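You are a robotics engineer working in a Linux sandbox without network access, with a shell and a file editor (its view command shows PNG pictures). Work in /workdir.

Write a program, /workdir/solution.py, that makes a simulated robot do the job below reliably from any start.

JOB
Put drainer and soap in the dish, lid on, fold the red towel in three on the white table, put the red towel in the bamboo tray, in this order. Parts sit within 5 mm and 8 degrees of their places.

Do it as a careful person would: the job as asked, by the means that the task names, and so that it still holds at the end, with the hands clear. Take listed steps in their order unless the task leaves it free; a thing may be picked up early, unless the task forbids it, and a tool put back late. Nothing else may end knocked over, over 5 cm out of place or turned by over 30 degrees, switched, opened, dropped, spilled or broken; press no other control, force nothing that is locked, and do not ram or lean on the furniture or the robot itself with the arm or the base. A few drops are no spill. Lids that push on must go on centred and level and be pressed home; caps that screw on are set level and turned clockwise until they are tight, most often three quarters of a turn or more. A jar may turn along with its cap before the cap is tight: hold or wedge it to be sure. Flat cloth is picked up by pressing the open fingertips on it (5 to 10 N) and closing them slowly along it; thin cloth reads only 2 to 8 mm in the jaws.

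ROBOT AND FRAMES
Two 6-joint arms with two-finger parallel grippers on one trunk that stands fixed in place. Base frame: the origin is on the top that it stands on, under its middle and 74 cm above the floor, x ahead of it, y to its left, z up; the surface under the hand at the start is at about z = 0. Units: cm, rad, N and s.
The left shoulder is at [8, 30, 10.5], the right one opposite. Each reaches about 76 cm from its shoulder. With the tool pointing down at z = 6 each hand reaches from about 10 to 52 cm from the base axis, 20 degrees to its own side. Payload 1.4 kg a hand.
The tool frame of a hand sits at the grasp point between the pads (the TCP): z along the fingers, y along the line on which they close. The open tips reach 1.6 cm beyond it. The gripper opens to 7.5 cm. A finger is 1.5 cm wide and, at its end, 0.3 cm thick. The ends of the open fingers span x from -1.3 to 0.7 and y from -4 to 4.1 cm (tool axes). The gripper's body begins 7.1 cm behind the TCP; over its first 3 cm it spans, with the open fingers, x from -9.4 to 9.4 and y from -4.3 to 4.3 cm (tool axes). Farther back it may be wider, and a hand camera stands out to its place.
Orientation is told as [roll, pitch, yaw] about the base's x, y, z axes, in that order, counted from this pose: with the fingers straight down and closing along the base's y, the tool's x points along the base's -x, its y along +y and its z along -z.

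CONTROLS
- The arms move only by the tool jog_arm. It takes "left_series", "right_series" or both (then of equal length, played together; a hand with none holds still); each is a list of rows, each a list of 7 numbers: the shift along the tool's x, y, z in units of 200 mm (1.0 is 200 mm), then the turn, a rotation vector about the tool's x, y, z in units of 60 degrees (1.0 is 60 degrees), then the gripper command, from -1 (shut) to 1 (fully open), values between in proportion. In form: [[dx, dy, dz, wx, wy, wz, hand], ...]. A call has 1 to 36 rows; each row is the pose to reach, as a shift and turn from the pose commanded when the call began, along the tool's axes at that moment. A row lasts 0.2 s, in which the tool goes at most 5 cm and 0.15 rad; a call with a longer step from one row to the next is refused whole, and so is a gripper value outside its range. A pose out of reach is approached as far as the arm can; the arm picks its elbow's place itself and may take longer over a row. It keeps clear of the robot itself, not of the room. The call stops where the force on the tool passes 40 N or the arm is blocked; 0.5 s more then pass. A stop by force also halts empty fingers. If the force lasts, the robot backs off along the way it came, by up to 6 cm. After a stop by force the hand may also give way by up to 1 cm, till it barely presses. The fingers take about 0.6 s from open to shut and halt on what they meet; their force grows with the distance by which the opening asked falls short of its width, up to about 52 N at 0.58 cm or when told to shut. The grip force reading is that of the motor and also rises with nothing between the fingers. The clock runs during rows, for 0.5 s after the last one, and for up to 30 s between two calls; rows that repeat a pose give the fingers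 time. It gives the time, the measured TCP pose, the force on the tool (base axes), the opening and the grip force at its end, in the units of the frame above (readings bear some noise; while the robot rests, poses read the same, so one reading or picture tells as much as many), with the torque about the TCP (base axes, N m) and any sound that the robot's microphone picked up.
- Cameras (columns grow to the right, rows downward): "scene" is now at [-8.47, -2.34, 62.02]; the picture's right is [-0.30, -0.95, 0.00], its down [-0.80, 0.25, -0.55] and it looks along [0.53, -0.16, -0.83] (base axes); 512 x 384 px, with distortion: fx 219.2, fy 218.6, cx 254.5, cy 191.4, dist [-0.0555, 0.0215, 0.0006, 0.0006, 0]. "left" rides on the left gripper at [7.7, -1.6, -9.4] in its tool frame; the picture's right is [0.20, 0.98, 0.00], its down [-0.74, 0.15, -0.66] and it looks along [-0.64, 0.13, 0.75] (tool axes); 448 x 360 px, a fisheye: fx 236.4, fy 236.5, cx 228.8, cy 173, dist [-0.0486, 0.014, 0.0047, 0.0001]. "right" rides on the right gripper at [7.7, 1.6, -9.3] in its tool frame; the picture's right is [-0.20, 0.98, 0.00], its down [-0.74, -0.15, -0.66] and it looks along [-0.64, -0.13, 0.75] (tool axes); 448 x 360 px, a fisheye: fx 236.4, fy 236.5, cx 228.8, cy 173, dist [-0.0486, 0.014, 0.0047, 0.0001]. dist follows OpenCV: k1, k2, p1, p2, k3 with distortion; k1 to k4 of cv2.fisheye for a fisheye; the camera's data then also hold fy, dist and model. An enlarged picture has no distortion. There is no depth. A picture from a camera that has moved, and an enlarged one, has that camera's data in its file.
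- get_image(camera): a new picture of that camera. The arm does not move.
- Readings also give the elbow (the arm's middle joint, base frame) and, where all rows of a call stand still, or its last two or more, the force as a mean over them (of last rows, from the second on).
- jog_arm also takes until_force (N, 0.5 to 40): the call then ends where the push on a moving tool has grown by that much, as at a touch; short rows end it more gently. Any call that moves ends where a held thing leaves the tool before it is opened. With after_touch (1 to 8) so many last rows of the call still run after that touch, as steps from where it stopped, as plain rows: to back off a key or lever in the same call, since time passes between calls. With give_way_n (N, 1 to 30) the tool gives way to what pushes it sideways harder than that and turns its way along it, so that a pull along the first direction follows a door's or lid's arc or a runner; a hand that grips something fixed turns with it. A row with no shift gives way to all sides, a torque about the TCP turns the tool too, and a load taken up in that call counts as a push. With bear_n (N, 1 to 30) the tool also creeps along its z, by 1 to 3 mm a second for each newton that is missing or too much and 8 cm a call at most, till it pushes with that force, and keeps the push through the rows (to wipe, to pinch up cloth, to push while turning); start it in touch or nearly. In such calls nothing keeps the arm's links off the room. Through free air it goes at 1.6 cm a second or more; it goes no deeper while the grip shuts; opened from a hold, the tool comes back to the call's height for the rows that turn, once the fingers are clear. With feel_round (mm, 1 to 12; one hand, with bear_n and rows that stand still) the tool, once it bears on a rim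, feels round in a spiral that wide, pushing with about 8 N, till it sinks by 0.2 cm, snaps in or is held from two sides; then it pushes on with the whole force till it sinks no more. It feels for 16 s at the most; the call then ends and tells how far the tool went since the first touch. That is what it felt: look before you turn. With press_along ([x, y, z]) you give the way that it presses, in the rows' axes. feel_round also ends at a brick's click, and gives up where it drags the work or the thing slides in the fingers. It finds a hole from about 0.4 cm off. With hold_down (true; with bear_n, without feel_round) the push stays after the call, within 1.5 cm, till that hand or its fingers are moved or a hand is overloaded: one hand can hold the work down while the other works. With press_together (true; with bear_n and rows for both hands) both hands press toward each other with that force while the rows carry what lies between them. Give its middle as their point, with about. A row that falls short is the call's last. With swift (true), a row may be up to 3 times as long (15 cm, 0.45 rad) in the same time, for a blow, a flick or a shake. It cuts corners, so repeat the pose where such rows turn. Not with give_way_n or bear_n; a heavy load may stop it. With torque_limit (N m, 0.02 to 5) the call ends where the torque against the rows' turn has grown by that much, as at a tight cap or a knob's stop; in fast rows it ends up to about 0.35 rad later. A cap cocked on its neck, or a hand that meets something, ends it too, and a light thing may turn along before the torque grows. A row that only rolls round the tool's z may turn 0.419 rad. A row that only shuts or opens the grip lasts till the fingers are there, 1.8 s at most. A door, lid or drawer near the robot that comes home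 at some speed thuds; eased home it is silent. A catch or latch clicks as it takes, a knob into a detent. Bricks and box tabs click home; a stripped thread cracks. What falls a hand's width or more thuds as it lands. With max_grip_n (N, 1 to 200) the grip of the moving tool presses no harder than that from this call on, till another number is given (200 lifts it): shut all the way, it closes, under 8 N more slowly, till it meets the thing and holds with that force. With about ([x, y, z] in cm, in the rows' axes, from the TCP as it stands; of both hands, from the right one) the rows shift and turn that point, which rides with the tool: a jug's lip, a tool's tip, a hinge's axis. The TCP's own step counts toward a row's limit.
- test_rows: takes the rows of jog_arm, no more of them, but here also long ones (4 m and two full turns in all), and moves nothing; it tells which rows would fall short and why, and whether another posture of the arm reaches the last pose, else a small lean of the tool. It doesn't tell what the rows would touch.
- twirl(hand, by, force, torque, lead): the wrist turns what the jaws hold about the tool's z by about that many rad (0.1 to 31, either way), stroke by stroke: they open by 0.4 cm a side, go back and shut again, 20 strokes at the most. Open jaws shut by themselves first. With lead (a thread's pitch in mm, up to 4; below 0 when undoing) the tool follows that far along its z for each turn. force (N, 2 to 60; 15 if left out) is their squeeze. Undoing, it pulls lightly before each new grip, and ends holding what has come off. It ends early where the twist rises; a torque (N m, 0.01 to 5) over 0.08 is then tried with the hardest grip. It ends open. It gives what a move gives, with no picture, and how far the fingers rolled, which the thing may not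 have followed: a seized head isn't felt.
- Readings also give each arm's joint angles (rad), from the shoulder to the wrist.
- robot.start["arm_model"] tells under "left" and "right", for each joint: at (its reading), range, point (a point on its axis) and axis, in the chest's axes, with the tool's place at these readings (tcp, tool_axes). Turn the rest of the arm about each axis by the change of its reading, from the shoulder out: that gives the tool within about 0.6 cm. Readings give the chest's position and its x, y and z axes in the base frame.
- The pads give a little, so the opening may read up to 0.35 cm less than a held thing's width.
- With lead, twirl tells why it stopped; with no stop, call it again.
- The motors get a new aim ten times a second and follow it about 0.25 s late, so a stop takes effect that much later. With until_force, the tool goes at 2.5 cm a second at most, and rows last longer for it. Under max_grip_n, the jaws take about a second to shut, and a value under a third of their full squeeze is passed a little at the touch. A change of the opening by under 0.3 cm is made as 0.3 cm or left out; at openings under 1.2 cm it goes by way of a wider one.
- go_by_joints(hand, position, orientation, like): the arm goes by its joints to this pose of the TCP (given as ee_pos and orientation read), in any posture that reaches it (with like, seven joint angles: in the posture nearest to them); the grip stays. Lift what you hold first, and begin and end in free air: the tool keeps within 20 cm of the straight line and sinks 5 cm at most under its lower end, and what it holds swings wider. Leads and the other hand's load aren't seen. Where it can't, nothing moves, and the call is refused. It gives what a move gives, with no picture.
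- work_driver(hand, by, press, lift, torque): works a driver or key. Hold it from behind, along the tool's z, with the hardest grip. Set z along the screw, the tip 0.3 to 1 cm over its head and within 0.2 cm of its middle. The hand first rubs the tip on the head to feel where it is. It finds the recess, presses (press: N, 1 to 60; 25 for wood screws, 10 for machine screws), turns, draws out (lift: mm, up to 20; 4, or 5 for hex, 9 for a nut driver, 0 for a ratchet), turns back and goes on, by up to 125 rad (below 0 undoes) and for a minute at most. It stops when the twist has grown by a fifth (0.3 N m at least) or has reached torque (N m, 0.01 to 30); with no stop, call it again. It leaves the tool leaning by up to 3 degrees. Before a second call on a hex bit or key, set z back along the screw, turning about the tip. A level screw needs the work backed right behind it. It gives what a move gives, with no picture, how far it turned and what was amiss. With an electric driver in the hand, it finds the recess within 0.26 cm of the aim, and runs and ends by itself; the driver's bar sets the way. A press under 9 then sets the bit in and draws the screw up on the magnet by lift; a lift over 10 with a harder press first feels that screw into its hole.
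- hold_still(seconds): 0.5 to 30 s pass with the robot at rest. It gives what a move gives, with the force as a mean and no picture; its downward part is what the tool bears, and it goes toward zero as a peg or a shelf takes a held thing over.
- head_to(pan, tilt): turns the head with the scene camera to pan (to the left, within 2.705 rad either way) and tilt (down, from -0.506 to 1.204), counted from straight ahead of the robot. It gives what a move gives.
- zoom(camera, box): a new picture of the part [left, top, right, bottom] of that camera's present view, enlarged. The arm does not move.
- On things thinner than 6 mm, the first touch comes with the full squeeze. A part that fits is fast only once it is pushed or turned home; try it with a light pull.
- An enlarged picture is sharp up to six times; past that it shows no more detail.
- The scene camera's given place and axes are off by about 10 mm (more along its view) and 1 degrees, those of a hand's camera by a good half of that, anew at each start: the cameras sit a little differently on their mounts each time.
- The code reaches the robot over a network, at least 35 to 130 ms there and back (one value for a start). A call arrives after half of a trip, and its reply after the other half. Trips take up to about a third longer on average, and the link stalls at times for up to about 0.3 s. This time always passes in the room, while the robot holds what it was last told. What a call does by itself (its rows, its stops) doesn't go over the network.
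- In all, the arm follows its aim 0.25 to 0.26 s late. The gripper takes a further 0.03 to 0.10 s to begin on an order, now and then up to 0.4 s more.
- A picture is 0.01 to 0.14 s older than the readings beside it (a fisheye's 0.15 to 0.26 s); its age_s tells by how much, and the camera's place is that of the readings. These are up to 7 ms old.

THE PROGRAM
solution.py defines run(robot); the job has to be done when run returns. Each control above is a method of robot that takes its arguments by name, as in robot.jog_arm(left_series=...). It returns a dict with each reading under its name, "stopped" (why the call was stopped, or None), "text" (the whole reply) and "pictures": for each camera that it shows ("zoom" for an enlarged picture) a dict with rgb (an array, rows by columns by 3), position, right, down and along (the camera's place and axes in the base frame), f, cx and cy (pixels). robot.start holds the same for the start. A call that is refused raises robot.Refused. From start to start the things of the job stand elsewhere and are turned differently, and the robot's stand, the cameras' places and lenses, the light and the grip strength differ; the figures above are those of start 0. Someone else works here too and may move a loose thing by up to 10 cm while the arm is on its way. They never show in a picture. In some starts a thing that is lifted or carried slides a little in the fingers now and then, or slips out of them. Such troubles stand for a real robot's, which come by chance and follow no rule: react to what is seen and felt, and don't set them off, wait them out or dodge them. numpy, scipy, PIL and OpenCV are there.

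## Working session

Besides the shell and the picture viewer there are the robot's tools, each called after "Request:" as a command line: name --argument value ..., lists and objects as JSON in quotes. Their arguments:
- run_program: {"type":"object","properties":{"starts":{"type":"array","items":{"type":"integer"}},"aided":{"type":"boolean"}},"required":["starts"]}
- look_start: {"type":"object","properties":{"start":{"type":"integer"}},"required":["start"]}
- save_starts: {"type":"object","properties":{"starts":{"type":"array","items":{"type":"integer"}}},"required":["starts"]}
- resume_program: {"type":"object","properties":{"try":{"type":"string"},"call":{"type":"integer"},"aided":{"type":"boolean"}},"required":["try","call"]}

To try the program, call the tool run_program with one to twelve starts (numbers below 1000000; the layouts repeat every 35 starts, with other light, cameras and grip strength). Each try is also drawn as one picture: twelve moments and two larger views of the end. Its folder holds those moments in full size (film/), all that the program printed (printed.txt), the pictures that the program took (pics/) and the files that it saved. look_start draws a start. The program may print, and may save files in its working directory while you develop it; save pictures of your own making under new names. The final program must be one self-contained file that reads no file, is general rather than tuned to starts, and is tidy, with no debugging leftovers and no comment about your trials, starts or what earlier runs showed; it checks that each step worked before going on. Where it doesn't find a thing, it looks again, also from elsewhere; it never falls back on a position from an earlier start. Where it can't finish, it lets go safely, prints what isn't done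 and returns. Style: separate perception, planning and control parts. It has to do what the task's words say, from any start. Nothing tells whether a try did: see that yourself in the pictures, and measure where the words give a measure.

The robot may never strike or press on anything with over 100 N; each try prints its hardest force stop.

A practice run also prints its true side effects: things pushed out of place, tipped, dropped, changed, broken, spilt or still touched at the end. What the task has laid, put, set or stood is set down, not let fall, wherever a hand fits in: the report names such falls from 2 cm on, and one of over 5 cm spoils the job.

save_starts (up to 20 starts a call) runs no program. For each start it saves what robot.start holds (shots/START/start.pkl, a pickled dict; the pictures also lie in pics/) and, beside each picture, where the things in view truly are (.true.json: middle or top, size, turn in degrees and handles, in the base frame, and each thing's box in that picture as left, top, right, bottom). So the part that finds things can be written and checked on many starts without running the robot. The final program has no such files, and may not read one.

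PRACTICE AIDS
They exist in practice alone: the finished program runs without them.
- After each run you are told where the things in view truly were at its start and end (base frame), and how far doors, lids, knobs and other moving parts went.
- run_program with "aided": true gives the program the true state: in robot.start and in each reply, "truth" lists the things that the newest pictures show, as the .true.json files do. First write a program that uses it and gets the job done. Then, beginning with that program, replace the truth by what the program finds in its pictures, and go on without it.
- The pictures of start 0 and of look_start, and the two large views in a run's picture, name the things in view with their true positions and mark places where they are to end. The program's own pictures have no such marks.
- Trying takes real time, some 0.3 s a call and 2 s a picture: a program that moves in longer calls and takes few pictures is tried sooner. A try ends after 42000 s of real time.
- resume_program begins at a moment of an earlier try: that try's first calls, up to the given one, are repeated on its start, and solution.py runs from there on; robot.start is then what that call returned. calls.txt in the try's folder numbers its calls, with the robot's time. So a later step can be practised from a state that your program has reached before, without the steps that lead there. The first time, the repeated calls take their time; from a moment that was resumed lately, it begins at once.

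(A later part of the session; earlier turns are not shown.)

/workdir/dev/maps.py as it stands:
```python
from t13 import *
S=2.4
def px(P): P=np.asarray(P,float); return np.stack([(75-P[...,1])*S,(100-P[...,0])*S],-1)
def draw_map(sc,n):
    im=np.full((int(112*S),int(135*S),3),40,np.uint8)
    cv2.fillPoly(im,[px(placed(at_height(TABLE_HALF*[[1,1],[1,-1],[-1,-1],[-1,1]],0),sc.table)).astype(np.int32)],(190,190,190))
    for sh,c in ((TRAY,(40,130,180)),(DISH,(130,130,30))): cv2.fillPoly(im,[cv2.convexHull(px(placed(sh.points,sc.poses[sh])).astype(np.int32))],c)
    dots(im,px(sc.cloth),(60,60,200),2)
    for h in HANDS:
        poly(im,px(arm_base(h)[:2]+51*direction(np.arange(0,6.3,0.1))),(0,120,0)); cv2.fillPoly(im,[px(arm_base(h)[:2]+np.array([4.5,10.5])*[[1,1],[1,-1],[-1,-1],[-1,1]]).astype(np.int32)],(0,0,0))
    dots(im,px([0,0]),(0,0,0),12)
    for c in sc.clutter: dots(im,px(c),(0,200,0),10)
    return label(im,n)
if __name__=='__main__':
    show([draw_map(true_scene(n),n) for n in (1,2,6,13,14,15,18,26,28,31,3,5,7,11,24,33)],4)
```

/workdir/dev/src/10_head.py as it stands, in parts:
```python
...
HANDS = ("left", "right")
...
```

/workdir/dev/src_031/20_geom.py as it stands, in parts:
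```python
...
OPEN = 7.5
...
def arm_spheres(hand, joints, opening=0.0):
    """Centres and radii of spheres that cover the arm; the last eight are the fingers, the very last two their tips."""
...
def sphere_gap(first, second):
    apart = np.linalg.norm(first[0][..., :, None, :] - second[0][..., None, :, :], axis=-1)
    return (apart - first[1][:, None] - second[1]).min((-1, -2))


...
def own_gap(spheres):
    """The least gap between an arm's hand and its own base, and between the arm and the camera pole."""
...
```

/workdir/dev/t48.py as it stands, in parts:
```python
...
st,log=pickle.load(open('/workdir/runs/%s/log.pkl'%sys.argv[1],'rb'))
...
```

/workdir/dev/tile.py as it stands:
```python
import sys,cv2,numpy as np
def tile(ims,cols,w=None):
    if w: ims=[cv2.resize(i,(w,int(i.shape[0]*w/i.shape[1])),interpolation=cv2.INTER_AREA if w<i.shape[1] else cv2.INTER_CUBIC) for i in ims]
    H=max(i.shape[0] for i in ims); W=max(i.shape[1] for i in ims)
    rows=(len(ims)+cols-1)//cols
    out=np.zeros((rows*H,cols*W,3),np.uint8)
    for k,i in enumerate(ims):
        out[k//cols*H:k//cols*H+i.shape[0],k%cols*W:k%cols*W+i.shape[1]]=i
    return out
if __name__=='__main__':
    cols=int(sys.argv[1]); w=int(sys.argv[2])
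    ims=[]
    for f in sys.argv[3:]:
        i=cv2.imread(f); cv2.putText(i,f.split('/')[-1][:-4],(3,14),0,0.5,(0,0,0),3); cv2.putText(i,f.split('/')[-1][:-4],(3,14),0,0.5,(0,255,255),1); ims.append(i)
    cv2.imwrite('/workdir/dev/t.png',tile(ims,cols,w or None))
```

```bash
cd /workdir/dev && cat t48.py; cat lib.py; python3 - <<'E'
exec(open('lib.py').read())
import pickle
s,l=pickle.load(open('../runs/033_start97/log.pkl','rb'))
for n,name,kw,r in l[155:170]:
    if name=='jog_arm':
        print(n,name,{k:len(v) if isinstance(v,list) else v for k,v in kw.items()}, r['left_ee_pos'],r['left_wrist_force'],r['left_width'],r['right_ee_pos'],r['right_wrist_force'],r['right_width'])
E
```

```text
exec(open('/workdir/dev/lib.py').read())
st,log=pickle.load(open('/workdir/runs/%s/log.pkl'%sys.argv[1],'rb'))
for n in map(int,sys.argv[3:]):
    _,name,kw,r=log[n-1]; h=sys.argv[2]
    print(n,name,[ (k,len(v)) for k,v in kw.items() if 'series' in k],np.array(r[h+'_ee_pos']),np.delete(r[h+'_joint angles'],2),r[h+'_wrist_force'],(r['stopped'] or '')[:400])
import glob,pickle,json,sys,os
sys.path.insert(0,'/workdir/dev')
for _f in sorted(glob.glob('/workdir/dev/'+os.environ.get('SRC','src')+'/*.py')): exec(compile(open(_f).read(),_f,'exec'))
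from tile import tile
np.set_printoptions(precision=2,suppress=True,linewidth=170)
def note(*a): pass
def shot(n):
    s=pickle.load(open(f'/workdir/shots/{n}/start.pkl','rb')); s['truth']=json.load(open(f'/workdir/shots/{n}/pics/000_scene.true.json'))['things']; return s
def rpose(r,h): return np.array(r[h+'_ee_pos']),Rotation.from_euler('xyz',r[h+'_orientation']).as_matrix()@DOWN
def bgr(v): return np.ascontiguousarray(v.rgb[...,::-1])
def dots(im,P,c=(0,255,255),r=1):
    for p in np.reshape(P,(-1,2)):
        if np.all(np.abs(p)<5000): cv2.circle(im,tuple((p*16).astype(int).tolist()),int(r*16),c,-1,cv2.LINE_AA,4)
def poly(im,P,c=(0,255,255),closed=True): cv2.polylines(im,[(np.clip(P,-3000,3000)*16).astype(np.int32)],closed,c,1,cv2.LINE_AA,4)
def label(im,t): cv2.putText(im,str(t),(3,14),0,0.5,(0,0,0),3); cv2.putText(im,str(t),(3,14),0,0.5,(0,255,255),1); return im
def show(ims,cols,w=None): cv2.imwrite('/workdir/dev/t.png',tile(ims,cols,w))
def runlog(d):
    st,log=pickle.load(open(f'/workdir/runs/{d}/log.pkl','rb'))
    for e in log:
        for p in e[-1].get('pictures',{}).values():
            if p['rgb'].ndim<3: p['rgb']=cv2.imdecode(p['rgb'],1)
    return st,log
def u8(v): return np.ascontiguousarray((np.clip(v.rgb,0,1)*255).astype(np.uint8)[...,::-1])
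def find(T,key): return next((t for t in T if key in t['name'] and 'inside' not in t['name']),None)
def keep_fit(*a): pass
def truth_error(s): return None
158 jog_arm {'left_series': 25, 'right_series': 25} [37.62, 9.53, 35.01] [3.7, -4.1, 4.2] 0.36 [39.0, -12.15, 36.76] [-0.1, 6.1, 2.7] 0.25
161 jog_arm {'left_series': 9, 'right_series': 9} [46.25, 9.04, 43.37] [-5.3, -0.5, -8.0] 0.32 [47.68, -12.73, 45.14] [-0.6, 2.3, -0.1] 0.25
163 jog_arm {'left_series': 29, 'right_series': 29} [24.35, 12.59, 5.21] [-2.4, -13.4, 5.6] 0.32 [24.08, -10.16, 6.92] [-0.8, 13.6, 1.2] 0.25
165 jog_arm {'left_series': 9, 'right_series': 9} [21.69, 17.81, 7.57] [1.1, 0.0, -3.7] 4.97 [21.81, -17.48, 10.45] [-0.9, 1.2, -2.9] 5.04
168 jog_arm {'left_series': 16} [28.41, 29.43, 44.06] [1.5, -3.7, -2.8] 7.49 [21.81, -17.48, 10.45] [-0.3, 1.3, -2.5] 5.04
169 jog_arm {'right_series': 12} [28.46, 29.44, 44.04] [0.1, -1.9, -2.3] 7.49 [28.73, -29.17, 41.48] [1.0, -3.0, 1.7] 7.49
```

```bash
cd /workdir/dev && cat t22.py; ls; python3 - <<'E'
exec(open('lib.py').read())
s,l=pickle.load(open('../runs/033_start98/log.pkl','rb'))
for n in (224,225,234):
    r=l[n-1][3]; J={h:np.delete(r[h+'_joint angles'],2) for h in HANDS}
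    A,B=(arm_spheres(h,J[h],OPEN) for h in HANDS)
    D=np.linalg.norm(A[0][:,None]-B[0],axis=-1)-A[1][:,None]-B[1]
    print(n,D.min(),np.unravel_index(D.argmin(),D.shape),J, r['left_ee_pos'], r['right_ee_pos'])
s,l=pickle.load(open('../runs/033_start97/log.pkl','rb'))
for n in (150,151):
    r=l[n-1][3]; J={h:np.delete(r[h+'_joint angles'],2) for h in HANDS}
    A,B=(arm_spheres(h,J[h],4.8) for h in HANDS)
    D=np.linalg.norm(A[0][:,None]-B[0],axis=-1)-A[1][:,None]-B[1]
    print(n,D.min(),own_gap(B),J, r['left_ee_pos'], r['right_ee_pos']); print(np.hypot(B[0][:,0],B[0][:,1])-B[1])
E
```

```text
from maps import *
import lib,t13
notes=[]
t13.__dict__['note']=lambda *a: notes.append(a)
class FT:
    def __init__(s,site): s.e=[[Corner(at_site(site,0,sd*15.),0.) for sd in (-1,1)]]
    def open_edges(s): return s.e
def rect(site,a,b,h=15.): return px(at_site(site,np.array([a,a,b,b]),np.array([-h,h,h,-h])))
ims=[]
def tried(f,*a):
    try: return f(*a)
    except Failed: return None
for n in map(int,sys.argv[1:]) if len(sys.argv)>1 else range(35):
    sc=true_scene(n)
    for sh in SEAT: sc.poses[sh]=sc.seat(sh)
    st=shot(n); t=find(st['truth'],'towel'); v=View.of(st['pictures']['scene']); v.rgb=balanced(v.rgb,white_point(v.rgb)); tw=Towel(v,t['centre'][:2])
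    C=np.array(t['own_corners']); pair=[min(tw.corners,key=lambda c:distance(c.tip,C[k])) for k in (2,3)]; off=C[3,:2]-pair[1].tip
    for c in pair: c.tip=c.tip+off
    tw.likely_edges=lambda:[pair]
    im=draw_map(sc,n); t0=time.time(); notes.clear(); line=f'{n}'
    tl=lambda m:[round(float(np.arccos(-p.rot[2,2])),1) for p in m.pinches.values()]
    m=plan_spread(tw,sc); site=m.site if m else notes[0][1]; line+='' if m else ' spread NONE'; poly(im,rect(site,0,-30),(255,0,0))
    notes.clear(); m=plan_fold(FT(site),sc)
    if notes:
        site=m.site if m else notes[0][1]; line+=f' | fold {site} c{notes[0][2]:.1f} '+(f'{tl(m)}' if m else 'NONE'); poly(im,rect(site,0,16),(0,0,255))
        notes.clear(); sc.cloth=sc.cloth[:0]; m=tried(plan_stow,np.array([*at_site(site,8.5,0),site[2]+np.pi,18]),sc)
        line+=' | stow '+(f'c{notes[0][1]:.1f} {m[0].site} {tl(m[0])}'+(f' {m[1][0][0]} n{len(m[1][2])} t{np.arccos(-m[1][1][1][2,2]):.1f}' if m[1] else '') if m else 'NONE')
        if m:
            poly(im,rect(m[0].site,-12.5,12.5,18.5),(0,90,160))
            if m[1]: poly(im,px([placed(m[1][1][0],p) for p in m[1][2]]),(255,0,255),False)
        rng=np.random.default_rng(n); line+=' |'
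        for k in range(3):
            notes.clear(); s2=site+rng.normal(size=3)*[2,2,0.1]; m=tried(plan_stow,np.array([*at_site(s2,8.5,0),s2[2]+np.pi,18]),sc); line+=f' {notes[0][1]:.1f}' if m else ' NONE'
    else: line+=' | no edge pinch'
    print(line,f'{time.time()-t0:.0f}s',flush=True); ims.append(im)
show(ims,7,270)
exp
fake.py
hand_020_0.pkl
hand_020_1.pkl
hand_020_2.pkl
heaps.pkl
k0.py
lag.pkl
lag2.pkl
last.sh
lib.py
maps.py
mk.sh
replay.py
rims.pkl
row.py
sheet.py
sheet0.png
sheet1.png
sheet2.png
sheet3.png
spy.py
src
src_022
src_023
src_028
src_030
src_031
sub.py
sum.sh
t.png
t1.py
t10.py
t11.py
t12.py
t13.py
t14.py
t15.py
t16.py
t17.py
t18.py
t19.py
t2.png
t2.py
t20.py
t21.py
t22.py
t23.py
t24.py
t25.py
t26.py
t27.py
t28.py
t29.py
t3.py
t30.py
t31.py
t32.py
t33.py
t34.py
t35.py
t36.py
t37.py
t38.py
t39.py
t4.py
t40.py
t41.py
t42.py
t43.py
t44.py
t45.py
t46.py
t47.py
t48.py
t49.py
t5.py
t50.py
t51.py
t6.py
t7.py
t8.py
t9.py
tile.py
var.sh
224 3.5455727814608977 (np.int64(9), np.int64(30)) {'left': array([0.83, 0.61, 1.2 , 0.94, 1.73, 0.16]), 'right': array([ 1.45, -0.32,  1.55,  0.98,  1.67, -1.9 ])} [39.46, -3.51, 8.38] [15.82, 3.64, 36.48]
225 3.559000419512625 (np.int64(9), np.int64(30)) {'left': array([0.83, 0.61, 1.2 , 0.94, 1.73, 0.16]), 'right': array([ 1.45, -0.32,  1.55,  0.98,  1.67, -1.9 ])} [39.46, -3.52, 8.38] [15.81, 3.65, 36.47]
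234 3.6100162553439272 (np.int64(9), np.int64(30)) {'left': array([0.83, 0.59, 1.24, 0.93, 1.73, 0.17]), 'right': array([ 1.45, -0.32,  1.54,  0.97,  1.66, -1.9 ])} [38.88, -3.35, 8.04] [15.87, 3.77, 36.99]
150 5.943903486627803 2.7698603535247255 {'left': array([0.35, 0.58, 1.66, 1.09, 1.09, 0.97]), 'right': array([1.34, 0.34, 1.83, 0.75, 2.03, 0.91])} [33.31, 8.32, 2.32] [18.51, 5.09, 2.51]
[24.59 24.69 22.97 31.09 22.31 22.33 21.03 18.24 16.15 10.86 11.06 10.35 11.22 10.15 11.37 16.83 12.98 15.03 20.92 20.7  14.52 14.12  9.73  4.97 17.61 17.2  18.21 17.76
 18.82 18.36 19.54 19.09]
151 5.76868292440255 2.7698603535247255 {'left': array([0.36, 0.59, 1.66, 1.08, 1.09, 0.96]), 'right': array([1.34, 0.34, 1.83, 0.75, 2.03, 0.91])} [33.22, 8.32, 2.0] [18.52, 5.08, 2.51]
[24.59 24.69 22.97 31.09 22.31 22.33 21.03 18.24 16.15 10.86 11.06 10.35 11.22 10.15 11.37 16.83 12.98 15.03 20.92 20.7  14.52 14.12  9.73  4.97 17.61 17.2  18.21 17.76
 18.82 18.36 19.54 19.09]
```

```bash
cd /workdir/runs && grep -h -E "would meet" 02[5-9]*/out.txt 03*/out.txt | wc -l; grep -l -E "would meet" 02[0-9]*/out.txt 03*/out.txt
```

```text
13
021_start0/out.txt
022_start159/out.txt
022_start21/out.txt
022_start5/out.txt
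023_start35/out.txt
032_start81/out.txt
033_start97/out.txt
033_start98/out.txt
```

```bash
cd /workdir/dev && python3 - <<'E'
exec(open('lib.py').read())
import re
for d in '021_start0 022_start159 022_start21 022_start5 023_start35 032_start81 033_start97'.split():
    s,l=pickle.load(open(f'../runs/{d}/log.pkl','rb'))
    for n,name,kw,r in l:
        for m in re.finditer(r'(left|right) hand out of reach[^\n]*?would meet ([^;]*);',r['text']):
            h=m[1]; J={k:np.delete(r[k+'_joint angles'],2) for k in HANDS}
            S={k:arm_spheres(k,J[k],r[k+'_width']) for k in HANDS}; c,rad=S[h]
            p=np.hypot(c[:,0],c[:,1])-rad; k=p.argmin()
            print(d,n,h,m[2],'arms %.1f own %.1f pole %.1f'%(sphere_gap(*S.values()),own_gap(S[h]),p[k]),k,c[k])
# closest pole approaches that passed
best=[]
for d in sorted(glob.glob('../runs/03[0-3]*/log.pkl')):
    s,l=pickle.load(open(d,'rb'))
    for n,name,kw,r in l:
        if name=='jog_arm' and 'would meet' not in r['text']:
            S={k:arm_spheres(k,np.delete(r[k+'_joint angles'],2),r[k+'_width']) for k in HANDS}
            for h,(c,rad) in S.items():
                p=np.hypot(c[:,0],c[:,1])-rad; k=p.argmin(); best.append((p[k],k,c[k,2],sphere_gap(*S.values()),d,n))
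print([(round(b[0],1),b[1],round(b[2])) for b in sorted(best)[:60:3]])
print([(round(b[3],1),b[4][8:20]) for b in sorted(best,key=lambda b:b[3])[:60:4]])
E
```

```text
021_start0 239 left the robot's body arms 6.8 own 1.5 pole 8.3 15 [ 7.61  8.49 24.7 ]
022_start159 162 left the other arm arms 0.8 own 14.3 pole 19.3 4 [ 1.06 23.95  1.1 ]
022_start159 165 left the other arm arms 0.8 own 14.3 pole 19.3 4 [ 1.06 23.95  1.1 ]
022_start159 167 left the other arm arms 1.0 own 14.3 pole 19.3 4 [ 1.07 23.94  1.1 ]
022_start159 169 left the other arm arms 1.0 own 14.3 pole 19.3 4 [ 1.07 23.94  1.1 ]
022_start159 172 left the other arm arms 1.0 own 14.3 pole 19.3 4 [ 1.07 23.94  1.1 ]
022_start159 174 right the other arm arms 1.2 own 11.5 pole 17.3 23 [18.73 -5.39 20.41]
022_start159 244 left the other arm arms 0.7 own 9.3 pole 18.5 9 [14.01 18.   36.72]
022_start21 159 right the other arm arms 2.3 own 14.4 pole 19.1 8 [ 20.88 -11.96  25.97]
022_start5 200 left the other arm arms -0.4 own 13.5 pole 18.5 4 [ 2.35 23.09  1.1 ]
023_start35 202 left the robot's body arms 4.1 own 1.2 pole 3.4 10 [ 6.29  1.22 31.99]
032_start81 140 left the robot's body arms 4.1 own 3.6 pole 5.8 23 [ 1.19 -7.86  7.33]
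032_start81 324 right the robot's body arms 2.8 own -0.3 pole 1.9 23 [ 3.12  2.63 12.75]
032_start81 326 right the robot's body arms 3.9 own -0.5 pole 1.7 23 [ 2.97  2.48 12.77]
032_start81 645 left the other arm arms 1.6 own 14.1 pole 19.1 4 [ 7.98 22.45  1.1 ]
033_start97 150 right the robot's body arms 5.9 own 2.8 pole 5.0 23 [6.53 2.96 7.78]
033_start97 151 right the robot's body arms 5.8 own 2.8 pole 5.0 23 [6.53 2.96 7.78]
[(np.float64(1.0), np.int64(15), 27), (np.float64(3.0), np.int64(13), 32), (np.float64(3.6), np.int64(13), 33), (np.float64(3.7), np.int64(13), 33), (np.float64(3.8), np.int64(23), 19), (np.float64(3.8), np.int64(12), 34), (np.float64(3.9), np.int64(11), 35), (np.float64(4.1), np.int64(9), 31), (np.float64(4.2), np.int64(23), 20), (np.float64(4.5), np.int64(15), 56), (np.float64(4.7), np.int64(11), 30), (np.float64(4.7), np.int64(14), 52), (np.float64(4.8), np.int64(15), 54), (np.float64(4.8), np.int64(13), 26), (np.float64(4.9), np.int64(9), 33), (np.float64(4.9), np.int64(9), 33), (np.float64(5.0), np.int64(23), 9), (np.float64(5.0), np.int64(9), 34), (np.float64(5.0), np.int64(9), 34), (np.float64(5.0), np.int64(9), 34)]
[(np.float64(0.1), '030_start47/'), (np.float64(1.6), '032_start81/'), (np.float64(1.7), '032_start81/'), (np.float64(1.7), '032_start81/'), (np.float64(1.9), '032_start81/'), (np.float64(2.0), '032_start81/'), (np.float64(2.1), '032_start81/'), (np.float64(2.2), '033_start86/'), (np.float64(2.2), '032_start81/'), (np.float64(2.2), '033_start86/'), (np.float64(2.3), '032_start81/'), (np.float64(2.3), '032_start81/'), (np.float64(2.3), '032_start81/'), (np.float64(2.5), '032_start81/'), (np.float64(2.5), '032_start81/')]
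```

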